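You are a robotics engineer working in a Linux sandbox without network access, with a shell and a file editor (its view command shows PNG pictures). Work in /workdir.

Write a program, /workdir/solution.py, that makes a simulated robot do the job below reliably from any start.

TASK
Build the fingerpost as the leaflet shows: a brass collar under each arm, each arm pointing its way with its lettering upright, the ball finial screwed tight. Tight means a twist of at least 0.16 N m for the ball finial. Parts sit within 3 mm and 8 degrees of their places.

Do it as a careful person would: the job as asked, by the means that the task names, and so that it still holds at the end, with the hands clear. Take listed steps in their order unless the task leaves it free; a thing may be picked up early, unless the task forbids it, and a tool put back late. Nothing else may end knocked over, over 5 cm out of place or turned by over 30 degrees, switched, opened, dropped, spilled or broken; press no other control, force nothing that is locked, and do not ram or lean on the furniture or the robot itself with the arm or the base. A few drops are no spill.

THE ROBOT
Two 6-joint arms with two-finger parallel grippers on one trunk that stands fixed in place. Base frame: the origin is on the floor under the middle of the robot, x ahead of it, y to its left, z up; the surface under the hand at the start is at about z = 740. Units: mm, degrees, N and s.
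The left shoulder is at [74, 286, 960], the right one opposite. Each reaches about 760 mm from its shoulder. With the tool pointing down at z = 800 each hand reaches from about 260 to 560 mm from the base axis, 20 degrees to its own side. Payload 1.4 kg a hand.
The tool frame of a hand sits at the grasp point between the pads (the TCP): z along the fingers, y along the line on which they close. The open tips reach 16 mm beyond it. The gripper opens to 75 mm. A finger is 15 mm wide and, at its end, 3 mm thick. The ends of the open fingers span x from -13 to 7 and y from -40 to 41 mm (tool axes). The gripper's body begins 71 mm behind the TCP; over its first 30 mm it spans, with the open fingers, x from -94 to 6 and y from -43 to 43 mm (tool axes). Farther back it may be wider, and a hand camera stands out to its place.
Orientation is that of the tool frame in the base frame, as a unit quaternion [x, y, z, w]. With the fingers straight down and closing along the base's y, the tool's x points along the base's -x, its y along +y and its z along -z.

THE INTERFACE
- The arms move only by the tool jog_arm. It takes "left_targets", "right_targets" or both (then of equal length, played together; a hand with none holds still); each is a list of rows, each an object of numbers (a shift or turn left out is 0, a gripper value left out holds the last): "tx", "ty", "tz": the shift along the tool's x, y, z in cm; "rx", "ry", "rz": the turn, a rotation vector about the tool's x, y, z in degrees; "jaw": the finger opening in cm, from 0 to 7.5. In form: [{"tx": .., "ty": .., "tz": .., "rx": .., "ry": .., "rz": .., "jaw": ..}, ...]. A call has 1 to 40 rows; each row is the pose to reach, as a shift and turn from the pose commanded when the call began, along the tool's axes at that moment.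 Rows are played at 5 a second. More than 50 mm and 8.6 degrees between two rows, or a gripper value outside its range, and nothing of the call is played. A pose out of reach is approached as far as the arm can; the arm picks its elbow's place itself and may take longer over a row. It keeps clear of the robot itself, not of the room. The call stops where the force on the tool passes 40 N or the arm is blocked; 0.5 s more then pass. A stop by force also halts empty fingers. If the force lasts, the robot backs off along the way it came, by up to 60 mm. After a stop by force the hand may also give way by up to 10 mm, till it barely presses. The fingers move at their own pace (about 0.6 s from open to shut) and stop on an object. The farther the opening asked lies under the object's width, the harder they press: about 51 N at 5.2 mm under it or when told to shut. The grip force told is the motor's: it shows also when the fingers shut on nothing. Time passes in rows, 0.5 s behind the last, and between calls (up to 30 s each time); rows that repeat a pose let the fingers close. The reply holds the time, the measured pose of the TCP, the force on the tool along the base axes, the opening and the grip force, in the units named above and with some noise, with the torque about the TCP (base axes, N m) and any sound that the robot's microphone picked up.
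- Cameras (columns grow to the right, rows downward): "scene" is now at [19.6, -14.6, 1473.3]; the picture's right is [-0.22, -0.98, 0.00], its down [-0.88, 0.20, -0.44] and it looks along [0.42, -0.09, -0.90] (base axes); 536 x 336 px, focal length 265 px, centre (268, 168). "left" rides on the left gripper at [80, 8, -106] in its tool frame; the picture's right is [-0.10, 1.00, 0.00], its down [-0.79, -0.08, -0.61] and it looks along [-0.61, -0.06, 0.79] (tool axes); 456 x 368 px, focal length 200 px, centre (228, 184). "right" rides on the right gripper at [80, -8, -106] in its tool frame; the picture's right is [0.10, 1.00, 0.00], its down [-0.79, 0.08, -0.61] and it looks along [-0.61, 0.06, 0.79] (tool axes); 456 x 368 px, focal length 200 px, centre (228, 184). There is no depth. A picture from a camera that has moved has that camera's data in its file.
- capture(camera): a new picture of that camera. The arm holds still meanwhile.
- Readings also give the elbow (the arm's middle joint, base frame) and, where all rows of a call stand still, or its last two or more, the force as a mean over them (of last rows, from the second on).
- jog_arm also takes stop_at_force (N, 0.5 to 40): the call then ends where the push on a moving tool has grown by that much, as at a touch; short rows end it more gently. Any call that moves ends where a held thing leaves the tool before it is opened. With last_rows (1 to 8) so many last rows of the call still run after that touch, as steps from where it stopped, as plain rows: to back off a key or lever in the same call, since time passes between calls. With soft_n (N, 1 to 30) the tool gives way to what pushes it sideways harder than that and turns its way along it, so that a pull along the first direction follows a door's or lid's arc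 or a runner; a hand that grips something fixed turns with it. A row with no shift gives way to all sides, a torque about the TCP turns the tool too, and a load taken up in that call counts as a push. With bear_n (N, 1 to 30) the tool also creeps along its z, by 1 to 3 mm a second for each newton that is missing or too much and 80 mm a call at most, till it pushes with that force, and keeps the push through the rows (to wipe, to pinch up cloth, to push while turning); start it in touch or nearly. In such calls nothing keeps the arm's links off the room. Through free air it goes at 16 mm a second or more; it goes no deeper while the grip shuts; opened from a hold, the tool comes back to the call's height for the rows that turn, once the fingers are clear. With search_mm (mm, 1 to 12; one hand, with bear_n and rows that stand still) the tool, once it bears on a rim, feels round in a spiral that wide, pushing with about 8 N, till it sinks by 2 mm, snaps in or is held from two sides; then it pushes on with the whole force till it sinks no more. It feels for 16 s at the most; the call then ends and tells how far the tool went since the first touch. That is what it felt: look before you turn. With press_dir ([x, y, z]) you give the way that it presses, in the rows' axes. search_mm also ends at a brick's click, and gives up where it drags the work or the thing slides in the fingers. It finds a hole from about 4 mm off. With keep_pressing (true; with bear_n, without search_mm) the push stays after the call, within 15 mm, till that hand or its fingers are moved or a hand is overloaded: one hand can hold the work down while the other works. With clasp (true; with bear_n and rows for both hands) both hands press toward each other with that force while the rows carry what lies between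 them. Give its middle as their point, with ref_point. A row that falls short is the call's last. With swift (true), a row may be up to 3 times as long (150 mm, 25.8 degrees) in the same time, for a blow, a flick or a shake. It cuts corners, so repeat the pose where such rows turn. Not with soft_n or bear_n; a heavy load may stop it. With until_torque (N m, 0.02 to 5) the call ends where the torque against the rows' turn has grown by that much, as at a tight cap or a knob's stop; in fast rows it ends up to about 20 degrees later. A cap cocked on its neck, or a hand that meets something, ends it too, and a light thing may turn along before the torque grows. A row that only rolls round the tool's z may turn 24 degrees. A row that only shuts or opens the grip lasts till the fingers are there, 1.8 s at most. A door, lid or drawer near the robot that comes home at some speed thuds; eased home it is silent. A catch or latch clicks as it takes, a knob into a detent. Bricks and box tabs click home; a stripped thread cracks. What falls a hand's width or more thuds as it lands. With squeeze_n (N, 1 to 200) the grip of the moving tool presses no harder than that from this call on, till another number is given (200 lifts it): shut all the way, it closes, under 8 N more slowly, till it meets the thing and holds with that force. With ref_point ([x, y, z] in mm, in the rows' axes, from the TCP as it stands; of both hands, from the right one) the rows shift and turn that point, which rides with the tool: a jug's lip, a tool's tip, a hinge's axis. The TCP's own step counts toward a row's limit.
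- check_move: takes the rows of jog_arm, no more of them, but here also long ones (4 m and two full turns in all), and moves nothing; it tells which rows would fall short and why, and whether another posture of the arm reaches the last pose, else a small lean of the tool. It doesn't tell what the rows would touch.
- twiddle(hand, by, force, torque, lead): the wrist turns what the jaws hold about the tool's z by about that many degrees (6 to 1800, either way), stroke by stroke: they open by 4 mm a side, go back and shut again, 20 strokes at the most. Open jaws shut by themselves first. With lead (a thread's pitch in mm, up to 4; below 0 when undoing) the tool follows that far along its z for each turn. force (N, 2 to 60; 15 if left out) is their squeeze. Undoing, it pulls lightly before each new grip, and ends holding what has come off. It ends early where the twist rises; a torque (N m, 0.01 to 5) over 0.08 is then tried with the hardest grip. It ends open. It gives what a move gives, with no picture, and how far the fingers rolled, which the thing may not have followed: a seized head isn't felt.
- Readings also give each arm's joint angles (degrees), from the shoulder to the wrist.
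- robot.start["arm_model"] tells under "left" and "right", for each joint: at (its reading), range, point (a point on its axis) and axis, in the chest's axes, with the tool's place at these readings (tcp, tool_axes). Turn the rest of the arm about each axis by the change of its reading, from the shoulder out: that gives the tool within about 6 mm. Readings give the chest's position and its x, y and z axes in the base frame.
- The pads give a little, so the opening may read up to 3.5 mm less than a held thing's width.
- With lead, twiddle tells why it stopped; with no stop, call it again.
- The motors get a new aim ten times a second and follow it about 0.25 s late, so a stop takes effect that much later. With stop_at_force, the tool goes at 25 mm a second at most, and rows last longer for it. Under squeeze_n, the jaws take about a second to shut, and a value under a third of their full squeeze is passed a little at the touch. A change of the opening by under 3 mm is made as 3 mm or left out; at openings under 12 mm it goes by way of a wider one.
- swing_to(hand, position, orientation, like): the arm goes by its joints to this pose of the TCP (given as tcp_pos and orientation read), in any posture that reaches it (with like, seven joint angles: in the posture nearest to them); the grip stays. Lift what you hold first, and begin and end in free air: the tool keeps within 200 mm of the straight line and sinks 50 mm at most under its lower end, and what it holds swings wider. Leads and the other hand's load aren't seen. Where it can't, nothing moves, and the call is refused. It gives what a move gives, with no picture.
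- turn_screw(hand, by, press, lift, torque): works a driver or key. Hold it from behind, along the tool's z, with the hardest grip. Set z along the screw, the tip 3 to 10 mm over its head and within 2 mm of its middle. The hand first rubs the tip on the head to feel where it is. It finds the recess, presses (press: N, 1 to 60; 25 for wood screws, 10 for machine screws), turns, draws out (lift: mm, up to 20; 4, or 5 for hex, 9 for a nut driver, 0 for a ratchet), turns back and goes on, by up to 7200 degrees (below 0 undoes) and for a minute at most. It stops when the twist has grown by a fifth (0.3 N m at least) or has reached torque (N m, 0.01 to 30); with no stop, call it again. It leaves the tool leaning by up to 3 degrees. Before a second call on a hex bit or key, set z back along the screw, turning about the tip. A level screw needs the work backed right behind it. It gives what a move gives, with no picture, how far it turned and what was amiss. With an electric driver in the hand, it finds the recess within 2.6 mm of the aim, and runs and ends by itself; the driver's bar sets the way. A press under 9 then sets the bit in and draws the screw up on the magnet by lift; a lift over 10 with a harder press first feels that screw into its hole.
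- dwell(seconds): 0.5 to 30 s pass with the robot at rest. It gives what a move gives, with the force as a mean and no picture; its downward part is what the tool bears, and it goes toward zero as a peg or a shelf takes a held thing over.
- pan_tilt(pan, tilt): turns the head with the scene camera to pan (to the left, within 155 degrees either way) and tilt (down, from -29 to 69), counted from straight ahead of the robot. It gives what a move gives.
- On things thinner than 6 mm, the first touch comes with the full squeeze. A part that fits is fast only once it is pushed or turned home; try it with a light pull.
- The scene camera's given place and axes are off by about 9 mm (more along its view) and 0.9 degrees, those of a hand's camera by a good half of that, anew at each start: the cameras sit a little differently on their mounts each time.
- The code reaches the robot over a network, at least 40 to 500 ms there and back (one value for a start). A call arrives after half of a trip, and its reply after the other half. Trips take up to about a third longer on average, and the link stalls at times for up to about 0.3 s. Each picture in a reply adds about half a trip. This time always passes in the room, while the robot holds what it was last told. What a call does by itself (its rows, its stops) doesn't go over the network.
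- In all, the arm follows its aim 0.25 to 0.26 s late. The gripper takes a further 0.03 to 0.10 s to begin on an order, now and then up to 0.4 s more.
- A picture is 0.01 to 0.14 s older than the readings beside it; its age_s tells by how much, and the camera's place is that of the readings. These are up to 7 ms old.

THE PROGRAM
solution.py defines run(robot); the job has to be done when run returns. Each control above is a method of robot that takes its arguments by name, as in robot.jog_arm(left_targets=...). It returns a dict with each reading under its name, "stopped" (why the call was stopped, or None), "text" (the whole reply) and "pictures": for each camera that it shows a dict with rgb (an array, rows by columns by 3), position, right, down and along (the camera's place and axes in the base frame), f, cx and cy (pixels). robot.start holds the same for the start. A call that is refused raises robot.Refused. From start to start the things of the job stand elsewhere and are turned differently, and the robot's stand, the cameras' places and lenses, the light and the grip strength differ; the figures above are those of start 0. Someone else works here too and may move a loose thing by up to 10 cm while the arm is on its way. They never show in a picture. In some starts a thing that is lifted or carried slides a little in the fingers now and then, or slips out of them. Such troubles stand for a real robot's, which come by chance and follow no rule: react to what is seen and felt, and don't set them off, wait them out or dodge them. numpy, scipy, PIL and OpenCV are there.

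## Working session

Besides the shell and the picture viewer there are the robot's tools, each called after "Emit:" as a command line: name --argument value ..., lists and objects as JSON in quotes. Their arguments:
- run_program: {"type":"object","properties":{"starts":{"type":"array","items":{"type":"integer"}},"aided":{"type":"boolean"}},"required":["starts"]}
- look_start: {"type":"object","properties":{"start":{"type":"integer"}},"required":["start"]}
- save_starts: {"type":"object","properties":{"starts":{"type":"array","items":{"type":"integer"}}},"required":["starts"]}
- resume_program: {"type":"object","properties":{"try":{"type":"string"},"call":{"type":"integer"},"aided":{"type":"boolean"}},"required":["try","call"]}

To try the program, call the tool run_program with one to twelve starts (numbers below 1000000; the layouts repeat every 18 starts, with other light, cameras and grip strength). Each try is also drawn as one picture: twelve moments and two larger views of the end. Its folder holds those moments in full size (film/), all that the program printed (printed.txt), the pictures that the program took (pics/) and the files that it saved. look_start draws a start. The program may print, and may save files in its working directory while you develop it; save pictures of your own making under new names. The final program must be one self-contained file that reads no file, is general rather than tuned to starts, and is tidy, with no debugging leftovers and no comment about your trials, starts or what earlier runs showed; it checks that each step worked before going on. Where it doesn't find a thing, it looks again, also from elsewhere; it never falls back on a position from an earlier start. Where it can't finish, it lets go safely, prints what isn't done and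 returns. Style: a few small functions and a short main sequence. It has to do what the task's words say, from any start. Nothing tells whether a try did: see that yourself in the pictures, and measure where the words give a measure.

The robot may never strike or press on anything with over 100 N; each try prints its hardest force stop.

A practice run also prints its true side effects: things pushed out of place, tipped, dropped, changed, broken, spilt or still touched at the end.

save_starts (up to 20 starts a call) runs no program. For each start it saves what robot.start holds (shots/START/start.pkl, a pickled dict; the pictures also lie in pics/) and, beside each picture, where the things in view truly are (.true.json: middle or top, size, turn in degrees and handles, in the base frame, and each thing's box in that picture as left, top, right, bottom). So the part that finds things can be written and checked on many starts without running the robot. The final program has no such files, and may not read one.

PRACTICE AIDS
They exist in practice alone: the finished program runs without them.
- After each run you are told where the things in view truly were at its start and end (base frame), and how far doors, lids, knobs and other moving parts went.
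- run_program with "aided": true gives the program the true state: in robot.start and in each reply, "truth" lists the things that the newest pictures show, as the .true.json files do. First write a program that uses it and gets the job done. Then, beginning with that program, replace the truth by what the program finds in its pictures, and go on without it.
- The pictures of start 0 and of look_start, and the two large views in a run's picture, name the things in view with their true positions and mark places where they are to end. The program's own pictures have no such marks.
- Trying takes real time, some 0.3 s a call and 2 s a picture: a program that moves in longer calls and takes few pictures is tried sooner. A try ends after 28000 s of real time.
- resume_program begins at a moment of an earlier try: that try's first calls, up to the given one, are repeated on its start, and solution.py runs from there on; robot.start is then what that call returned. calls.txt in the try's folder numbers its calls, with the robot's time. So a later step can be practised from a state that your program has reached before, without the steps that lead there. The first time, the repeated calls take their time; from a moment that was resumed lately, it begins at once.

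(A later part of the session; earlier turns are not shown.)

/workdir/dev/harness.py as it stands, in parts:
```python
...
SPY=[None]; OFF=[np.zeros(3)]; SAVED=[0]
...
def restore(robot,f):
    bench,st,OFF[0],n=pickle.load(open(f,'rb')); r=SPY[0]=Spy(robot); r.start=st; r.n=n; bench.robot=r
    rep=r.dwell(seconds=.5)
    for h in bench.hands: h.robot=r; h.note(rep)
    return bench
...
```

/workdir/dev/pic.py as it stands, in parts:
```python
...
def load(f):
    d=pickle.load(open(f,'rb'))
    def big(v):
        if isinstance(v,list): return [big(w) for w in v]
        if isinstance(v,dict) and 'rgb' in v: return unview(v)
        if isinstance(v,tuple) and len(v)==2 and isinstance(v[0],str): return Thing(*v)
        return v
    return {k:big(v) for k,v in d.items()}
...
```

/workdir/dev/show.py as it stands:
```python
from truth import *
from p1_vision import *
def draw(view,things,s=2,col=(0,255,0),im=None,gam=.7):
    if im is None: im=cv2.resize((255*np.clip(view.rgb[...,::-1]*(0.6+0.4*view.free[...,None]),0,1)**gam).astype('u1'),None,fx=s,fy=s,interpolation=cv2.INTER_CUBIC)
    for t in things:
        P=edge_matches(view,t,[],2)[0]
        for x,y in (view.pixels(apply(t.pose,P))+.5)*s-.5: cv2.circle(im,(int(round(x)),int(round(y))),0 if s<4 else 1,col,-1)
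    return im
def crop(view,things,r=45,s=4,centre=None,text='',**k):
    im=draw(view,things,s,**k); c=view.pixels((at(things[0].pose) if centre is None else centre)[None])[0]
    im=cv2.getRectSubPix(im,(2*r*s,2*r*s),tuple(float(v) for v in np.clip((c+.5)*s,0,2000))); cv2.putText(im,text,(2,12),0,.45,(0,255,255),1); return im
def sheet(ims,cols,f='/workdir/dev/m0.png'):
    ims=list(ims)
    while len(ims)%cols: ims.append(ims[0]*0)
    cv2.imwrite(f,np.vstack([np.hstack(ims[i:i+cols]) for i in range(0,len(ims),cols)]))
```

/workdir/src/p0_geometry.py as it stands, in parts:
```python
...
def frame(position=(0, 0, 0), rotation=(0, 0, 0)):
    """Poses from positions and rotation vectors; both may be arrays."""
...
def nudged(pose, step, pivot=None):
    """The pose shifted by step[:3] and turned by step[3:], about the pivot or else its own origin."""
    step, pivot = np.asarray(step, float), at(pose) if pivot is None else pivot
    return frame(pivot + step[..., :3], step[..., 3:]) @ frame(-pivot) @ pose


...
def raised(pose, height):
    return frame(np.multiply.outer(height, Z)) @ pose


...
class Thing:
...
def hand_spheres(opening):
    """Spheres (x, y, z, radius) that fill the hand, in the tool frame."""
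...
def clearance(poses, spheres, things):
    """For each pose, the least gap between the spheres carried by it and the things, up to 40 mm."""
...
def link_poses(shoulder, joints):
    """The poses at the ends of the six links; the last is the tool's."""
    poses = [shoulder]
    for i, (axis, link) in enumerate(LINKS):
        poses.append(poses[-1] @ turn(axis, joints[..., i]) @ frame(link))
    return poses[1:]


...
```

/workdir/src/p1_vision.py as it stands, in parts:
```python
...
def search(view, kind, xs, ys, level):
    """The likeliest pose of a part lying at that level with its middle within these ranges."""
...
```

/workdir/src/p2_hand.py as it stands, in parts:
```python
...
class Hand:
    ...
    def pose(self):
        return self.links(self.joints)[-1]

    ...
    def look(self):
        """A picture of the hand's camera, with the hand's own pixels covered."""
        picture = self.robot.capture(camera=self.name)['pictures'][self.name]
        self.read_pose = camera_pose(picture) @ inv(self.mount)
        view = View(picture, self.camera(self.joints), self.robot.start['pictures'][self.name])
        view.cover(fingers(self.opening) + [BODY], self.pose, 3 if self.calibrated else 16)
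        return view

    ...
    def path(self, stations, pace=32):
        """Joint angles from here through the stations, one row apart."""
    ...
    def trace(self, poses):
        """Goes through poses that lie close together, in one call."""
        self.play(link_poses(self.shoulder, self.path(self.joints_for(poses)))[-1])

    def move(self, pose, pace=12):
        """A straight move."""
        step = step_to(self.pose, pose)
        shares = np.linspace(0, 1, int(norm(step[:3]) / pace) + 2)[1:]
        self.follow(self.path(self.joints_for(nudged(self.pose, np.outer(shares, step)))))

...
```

View /workdir/runs/027_start3/film.png

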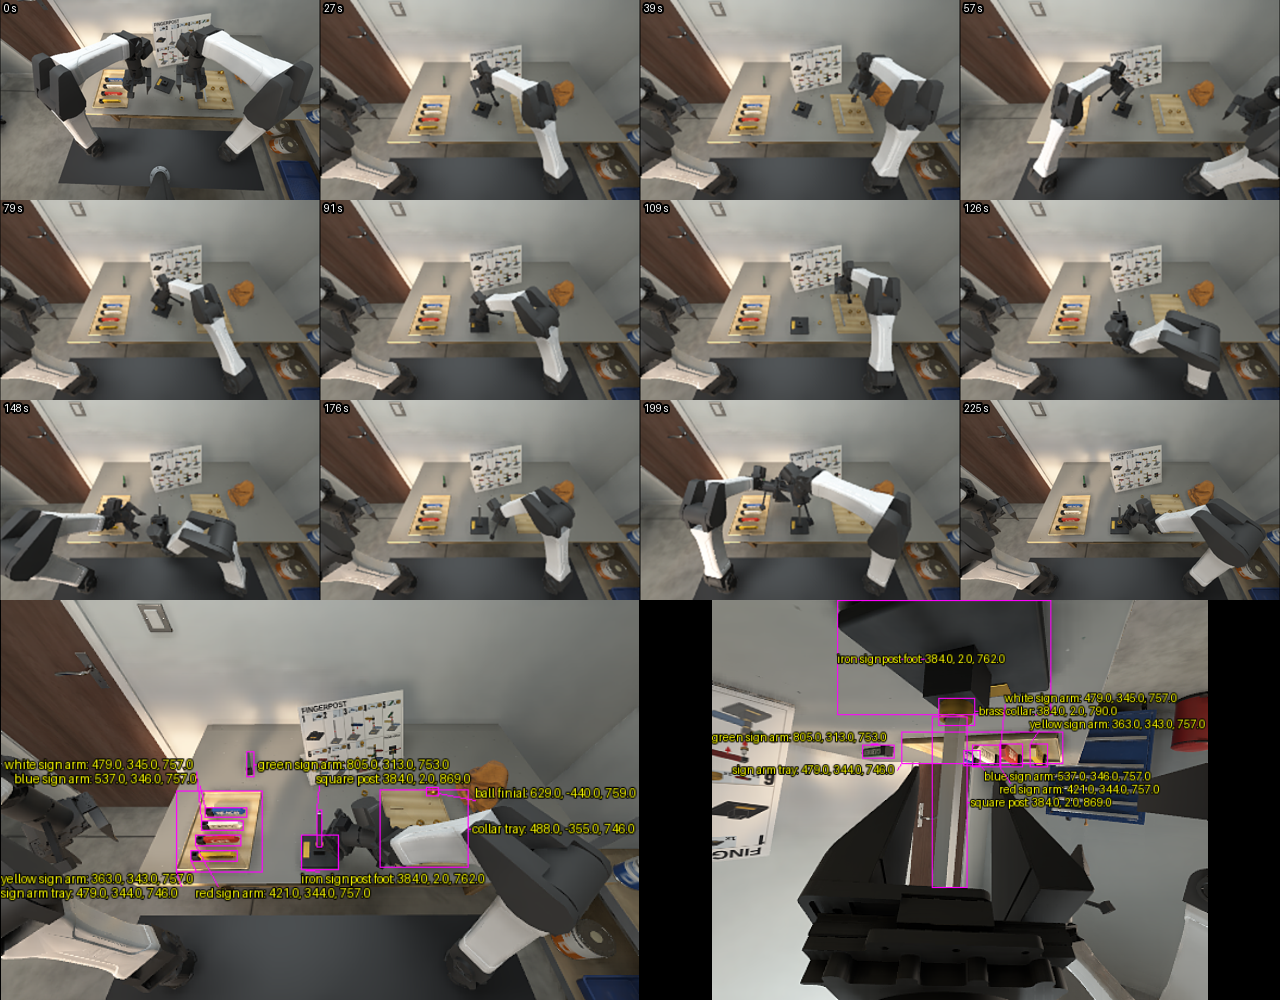

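```bash
cd /workdir; python - <<'E'
import sys,re; sys.path.insert(0,'dev')
from pic import *
res=pickle.load(open('runs/028_start0/res.pkl','rb')); sh=frame((60,-300,960))
ok=[];bad=[]
for a,q,t in res:
    m=re.search(r'row (\d+): ([^;]*)',t); path=np.linspace(a,q,41)[1:]
    n=int(m.group(1)) if m else 41
    ok+=list(path[:n-1])
    if m and 'body' in m.group(2): bad.append(path[n-1])
ok=np.array(ok); bad=np.array(bad); S=hand_spheres(75)
best=[]
for X0 in (140,150,160,170):
  for Y0 in (360,400,440):
    for Z0 in (880,900,920,940,960,1000):
        SHAPES['t']=[box(None,(-150,X0),(-Y0,Y0),(600,Z0))]; T=[Thing('t',np.eye(4))]
        g=lambda q:clearance(link_poses(sh,q)[-1],S,T)
        gb=g(bad); go=g(ok[::3]); best.append((int((gb>15).sum()),round((go<15).mean(),3),X0,Y0,Z0))
for b in sorted(best)[:30]: print(b)
SHAPES['t']=[box(None,(-150,155),(-400,400),(600,920))]
print(np.c_[bad,g(bad)][g(bad)>10])
E
```

```text
(0, np.float64(0.096), 160, 440, 920)
(0, np.float64(0.102), 160, 400, 940)
(0, np.float64(0.102), 160, 440, 940)
(0, np.float64(0.114), 160, 360, 960)
(0, np.float64(0.115), 160, 400, 960)
(0, np.float64(0.115), 170, 440, 920)
(0, np.float64(0.116), 160, 440, 960)
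(0, np.float64(0.119), 160, 360, 1000)
(0, np.float64(0.123), 160, 400, 1000)
(0, np.float64(0.123), 160, 440, 1000)
(0, np.float64(0.124), 170, 400, 940)
(0, np.float64(0.124), 170, 440, 940)
(0, np.float64(0.136), 170, 360, 960)
(0, np.float64(0.136), 170, 400, 960)
(0, np.float64(0.136), 170, 440, 960)
(0, np.float64(0.149), 170, 360, 1000)
(0, np.float64(0.152), 170, 400, 1000)
(0, np.float64(0.152), 170, 440, 1000)
(1, np.float64(0.068), 160, 360, 900)
(1, np.float64(0.07), 160, 400, 900)
(1, np.float64(0.07), 160, 440, 900)
(1, np.float64(0.08), 150, 400, 940)
(1, np.float64(0.08), 150, 440, 940)
(1, np.float64(0.082), 170, 360, 900)
(1, np.float64(0.084), 170, 400, 900)
(1, np.float64(0.084), 170, 440, 900)
(1, np.float64(0.088), 150, 360, 960)
(1, np.float64(0.088), 150, 400, 960)
(1, np.float64(0.089), 150, 440, 960)
(1, np.float64(0.091), 160, 360, 920)
[[ 49.4  34.6 108.3  87.7  30.9 -37.7  16.3]
 [ 54.5  15.9 123.6  58.5  33.5 -46.7  11.5]
 [-10.8 -20.3 132.7  80.4  60.9   2.5  16.6]]
```

```bash
cd /workdir; python - <<'E'
import sys,re,glob; sys.path.insert(0,'dev')
from pic import *
for r in ('026_start0','026_start3','026_start16','025_start5'):
    print(r); foot=None
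    for f in sorted(glob.glob('runs/%s/d/*.pkl'%r)):
        T=load(f)['truth']
        for t in T:
            if t.kind=='foot': foot=t
        p=[t for t in T if t.kind=='post' and t.pose[2,2]>.99]
        if p and foot and 'seat' in f: print(' ',f[-14:],'foot',at(foot.pose),'post mid',p[0].middle-at(foot.pose),'tilt %.1f'%np.degrees(np.arccos(min(1,p[0].pose[2,2]))), [(t.kind,(at(t.pose)-at(foot.pose))[:2].round().tolist()) for t in T if t.kind in('finial','collar') and at(t.pose)[2]>780])
E
cat runs/026_start0/pics/$(ls runs/026_start0/pics | grep true | tail -1) 2>/dev/null | head -30
```

```text
026_start0
  /0124_seat.pkl foot [387.   0. 740.] post mid [  0.   0. 129.] tilt 0.0 []
  /0160_seat.pkl foot [387.   0. 740.] post mid [  0.   0. 129.] tilt 0.0 [('collar', [-1.0, -1.0])]
  /0198_seat.pkl foot [387.   0. 740.] post mid [  0.   0. 129.] tilt 0.0 [('collar', [0.0, 0.0])]
  /0234_seat.pkl foot [387.   0. 740.] post mid [  0.   0. 129.] tilt 0.0 [('collar', [0.0, 0.0]), ('collar', [0.0, 0.0])]
  /0268_seat.pkl foot [387.   0. 740.] post mid [  0.  -1. 129.] tilt 0.0 [('collar', [0.0, -1.0]), ('collar', [0.0, -1.0])]
  /0303_seat.pkl foot [387.   0. 740.] post mid [  0.   0. 129.] tilt 0.0 [('collar', [0.0, 0.0]), ('collar', [0.0, 0.0]), ('collar', [0.0, -1.0])]
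  /0342_seat.pkl foot [387.   0. 740.] post mid [  0.   0. 129.] tilt 0.0 [('collar', [0.0, 0.0]), ('collar', [0.0, 0.0]), ('collar', [0.0, -1.0])]
  /0378_seat.pkl foot [387.   0. 740.] post mid [  0.   0. 129.] tilt 0.0 [('collar', [0.0, 0.0]), ('collar', [0.0, 0.0]), ('collar', [-1.0, 0.0]), ('collar', [0.0, -1.0])]
  /0416_seat.pkl foot [387.   0. 740.] post mid [  0.   0. 129.] tilt 0.0 [('collar', [0.0, 0.0]), ('collar', [0.0, 0.0]), ('collar', [0.0, -1.0]), ('collar', [0.0, -1.0])]
  /0451_seat.pkl foot [387.   0. 740.] post mid [  0.  -1. 129.] tilt 0.0 [('collar', [0.0, 0.0]), ('collar', [0.0, -1.0]), ('collar', [0.0, 0.0]), ('collar', [0.0, -1.0]), ('collar', [0.0, -1.0])]
  /0484_seat.pkl foot [387.   0. 740.] post mid [  0.   0. 129.] tilt 0.0 [('collar', [0.0, 0.0]), ('collar', [1.0, -1.0]), ('collar', [0.0, 0.0]), ('collar', [0.0, -1.0]), ('collar', [0.0, -1.0])]
  /0654_seat.pkl foot [387.   0. 740.] post mid [ -1.   0. 129.] tilt 0.0 [('collar', [-1.0, 0.0]), ('collar', [-1.0, 0.0]), ('collar', [-1.0, 0.0]), ('collar', [-1.0, 0.0]), ('collar', [0.0, 0.0]), ('finial', [-1.0, 0.0])]
026_start3
  /0100_seat.pkl foot [384.   2. 740.] post mid [  0.   0. 129.] tilt 0.0 []
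  /0139_seat.pkl foot [384.   2. 740.] post mid [  0.   0. 129.] tilt 0.0 [('collar', [0.0, 0.0])]
  /0172_seat.pkl foot [384.   2. 740.] post mid [ -1.   2. 129.] tilt 2.0 [('collar', [0.0, 0.0])]
  /0216_seat.pkl foot [384.   2. 740.] post mid [ -1.   2. 129.] tilt 1.0 [('collar', [0.0, 1.0]), ('collar', [0.0, 0.0])]
  /0269_seat.pkl foot [384.   2. 740.] post mid [  2.   1. 129.] tilt 1.0 [('collar', [1.0, 1.0]), ('collar', [0.0, 0.0])]
  /0311_seat.pkl foot [384.   2. 740.] post mid [  2.   0. 129.] tilt 1.0 [('collar', [1.0, 0.0]), ('collar', [2.0, 0.0]), ('collar', [0.0, 0.0])]
  /0390_seat.pkl foot [384.   2. 740.] post mid [  2.   0. 129.] tilt 1.0 [('collar', [1.0, 0.0]), ('collar', [2.0, -1.0])]
  /0424_seat.pkl foot [384.   2. 740.] post mid [  2.   0. 129.] tilt 1.0 [('collar', [1.0, 0.0]), ('collar', [2.0, 0.0]), ('collar', [2.0, 0.0]), ('collar', [0.0, 0.0])]
  /0458_seat.pkl foot [384.   2. 740.] post mid [  2.   0. 129.] tilt 1.0 [('collar', [1.0, 0.0]), ('collar', [2.0, 0.0]), ('collar', [2.0, 0.0]), ('collar', [0.0, 0.0])]
  /0499_seat.pkl foot [384.   2. 740.] post mid [  1.   0. 129.] tilt 1.0 [('collar', [1.0, 0.0]), ('collar', [2.0, 0.0]), ('collar', [2.0, 0.0]), ('collar', [3.0, 0.0]), ('collar', [0.0, 0.0])]
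  /0537_seat.pkl foot [384.   2. 740.] post mid [  2.   0. 129.] tilt 1.0 [('collar', [1.0, 0.0]), ('collar', [2.0, 0.0]), ('collar', [2.0, 0.0]), ('collar', [3.0, 0.0]), ('collar', [0.0, 0.0])]
  /0698_seat.pkl foot [382.   3. 740.] post mid [  0.   0. 129.] tilt 0.0 [('collar', [0.0, 0.0]), ('collar', [0.0, 0.0]), ('collar', [0.0, 0.0]), ('collar', [0.0, 0.0]), ('collar', [0.0, 0.0]), ('finial', [0.0, 0.0])]
026_start16
  /0114_seat.pkl foot [417.  66. 740.] post mid [  0.   0. 129.] tilt 0.0 []
  /0150_seat.pkl foot [417.  66. 740.] post mid [  0.   0. 129.] tilt 0.0 [('collar', [0.0, 1.0])]
  /0203_seat.pkl foot [417.  66. 740.] post mid [  0.   0. 129.] tilt 0.0 [('collar', [0.0, 1.0])]
  /0236_seat.pkl foot [417.  66. 740.] post mid [  0.   1. 129.] tilt 0.0 [('collar', [0.0, 1.0]), ('collar', [0.0, 1.0])]
  /0275_seat.pkl foot [417.  66. 740.] post mid [ -1.   1. 129.] tilt 1.0 [('collar', [0.0, 1.0]), ('collar', [-1.0, 1.0])]
  /0311_seat.pkl foot [417.  66. 740.] post mid [  0.   1. 129.] tilt 0.0 [('collar', [0.0, 1.0]), ('collar', [0.0, 0.0]), ('collar', [-1.0, 1.0])]
  /0367_seat.pkl foot [417.  66. 740.] post mid [ -1.   1. 129.] tilt 0.0 [('collar', [0.0, 1.0]), ('collar', [0.0, 1.0]), ('collar', [-1.0, 1.0])]
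  /0405_seat.pkl foot [417.  66. 740.] post mid [ -1.   1. 129.] tilt 0.0 [('collar', [0.0, 1.0]), ('collar', [-1.0, 2.0]), ('collar', [0.0, 1.0]), ('collar', [-1.0, 1.0])]
025_start5
```

```bash
cd /workdir; cat > solution.py <<'E'
import sys; sys.path.insert(0,'/workdir/dev')
from harness import *
from p6_steps import *
def run(robot):
    b=restore(robot,'/workdir/runs/026_start0/cp_white.pkl')
    h=b.right
    def show(tag):
        h.look(); print(tag,at(h.pose),h.force,h.moment,h.opening,[(t['name'][:8],t['centre'],t['yaw'],t['tilt']) for t in SPY[0].raw if 'finial' in t['name'] or 'square' in t['name']])
    show('pressed'); P=h.pose
    h.trace(raised(h.pose,np.array([4,8]))); show('up 8')
    h.trace(raised(h.pose,np.array([4,8]))); show('up 16')
    for z in (12,8,4,0,-3): h.move(raised(P,z))
    show('down')
    ball=at(h.pose@frame(X+6*Z))
    h.trace(nudged(h.pose, np.outer(np.linspace(0, -40, 6), (0, 0, 0, 0, 0, 1)), ball)); show('turned')
    h.trace(raised(h.pose,np.array([4,8]))); show('up 8')
    h.trace(raised(h.pose,np.array([4,8]))); show('up 16')
E
```

```text
(no output)
```

Emit:
resume_program --try "026_start0" --call 538 --aided true

```text
start 0: the program ran to its end; ended at 845 s after 18 calls; force stops 0; side effects: fp finial is still touched; picture: runs/029_start0/film.png
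truly, at the start (base frame, mm): iron signpost foot middle [417.0, -120.0, 762.0], turned 105.0 degrees; square post middle [388.0, -340.0, 758.0], turned 90.0 degrees; brass collar middle [491.0, -276.0, 746.0], turned 131.0 degrees; blue sign arm middle [436.0, 268.0, 757.0], turned -94.0 degrees; brass collar middle [298.0, -470.0, 750.0], turned 90.0 degrees; yellow sign arm middle [263.0, 279.0, 757.0], turned -94.0 degrees; brass collar middle [388.0, -410.0, 750.0], turned 90.0 degrees; green sign arm middle [646.0, 355.0, 753.0], turned 60.0 degrees; brass collar middle [388.0, -470.0, 750.0], turned 90.0 degrees; red sign arm middle [321.0, 275.0, 757.0], turned -94.0 degrees; brass collar middle [495.0, -374.0, 750.0], turned -175.0 degrees; white sign arm middle [379.0, 271.0, 757.0], turned -94.0 degrees; ball finial middle [514.0, -483.0, 759.0], turned 48.0 degrees; collar tray middle [388.0, -405.0, 746.0], turned -90.0 degrees; sign arm tray middle [379.0, 270.0, 746.0], turned -94.0 degrees; fingerpost leaflet middle [701.0, -101.0, 873.0], turned -98.0 degrees
truly, at the end (base frame, mm): iron signpost foot middle [387.0, 0.0, 762.0], turned 89.0 degrees; square post middle [386.0, 0.0, 881.0], turned 86.0 degrees; brass collar middle [387.0, 0.0, 790.0], turned -105.0 degrees; blue sign arm middle [388.0, 59.0, 809.0], turned 89.0 degrees; brass collar middle [387.0, -1.0, 942.0], turned -80.0 degrees; yellow sign arm middle [384.0, -59.0, 847.0], turned -92.0 degrees; brass collar middle [387.0, 0.0, 866.0], turned -149.0 degrees; green sign arm middle [446.0, -2.0, 885.0], turned -2.0 degrees; brass collar middle [387.0, -1.0, 904.0], turned -144.0 degrees; red sign arm middle [388.0, 58.0, 923.0], turned 88.0 degrees; brass collar middle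 [387.0, 0.0, 828.0], turned -108.0 degrees; white sign arm middle [384.0, -60.0, 960.0], turned -92.0 degrees; ball finial middle [386.0, -1.0, 1014.0], turned -52.0 degrees; sign arm tray middle [379.0, 270.0, 746.0], turned -94.0 degrees; fingerpost leaflet middle [701.0, -101.0, 873.0], turned -98.0 degrees
pressed [ 384.5   -2.1 1012.9] [-0.1 -0.1  1.9] [-0.1  0.1 -0. ] 30.0 [('square p', [387.0, 0.0, 869.0], 88.0, 0), ('ball fin', [386.0, -1.0, 1002.0], -12.0, 0)]
up 8 [ 384.7   -1.7 1014.6] [-3.1 -1.7 -3.8] [ 0.1 -0.1 -0. ] 30.0 [('square p', [387.0, 0.0, 870.0], 89.0, 0), ('ball fin', [387.0, 0.0, 1004.0], -12.0, 0)]
up 16 [ 384.9   -1.6 1021.7] [-3.6 -4.7 -4.9] [ 0.1 -0.1 -0. ] 30.0 [('square p', [387.0, 0.0, 877.0], 89.0, 0), ('ball fin', [387.0, 0.0, 1011.0], -12.0, 0)]
down [ 383.4   -1.8 1013.3] [3.8 2.8 1.6] [-0.1  0.2  0. ] 30.0 [('square p', [387.0, -1.0, 869.0], 88.0, 0), ('ball fin', [386.0, -1.0, 1002.0], -12.0, 0)]
turned [ 381.9    0.3 1012.9] [ 0.6 -1.6 -2.8] [0.1 0.1 0.2] 30.0 [('square p', [386.0, -1.0, 869.0], 86.0, 0), ('ball fin', [386.0, -1.0, 1002.0], -52.0, 0)]
up 8 [ 381.6   -0.3 1019.7] [-1. -2. -4.] [ 0.1 -0.   0.1] 30.0 [('square p', [386.0, -1.0, 876.0], 86.0, 0), ('ball fin', [386.0, -2.0, 1009.0], -52.0, 0)]
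up 16 [ 382.7   -0.1 1025.1] [-1.  -1.4 -2.3] [ 0.1 -0.   0. ] 30.0 [('square p', [386.0, 0.0, 881.0], 86.0, 0), ('ball fin', [386.0, -1.0, 1014.0], -52.0, 0)]
```

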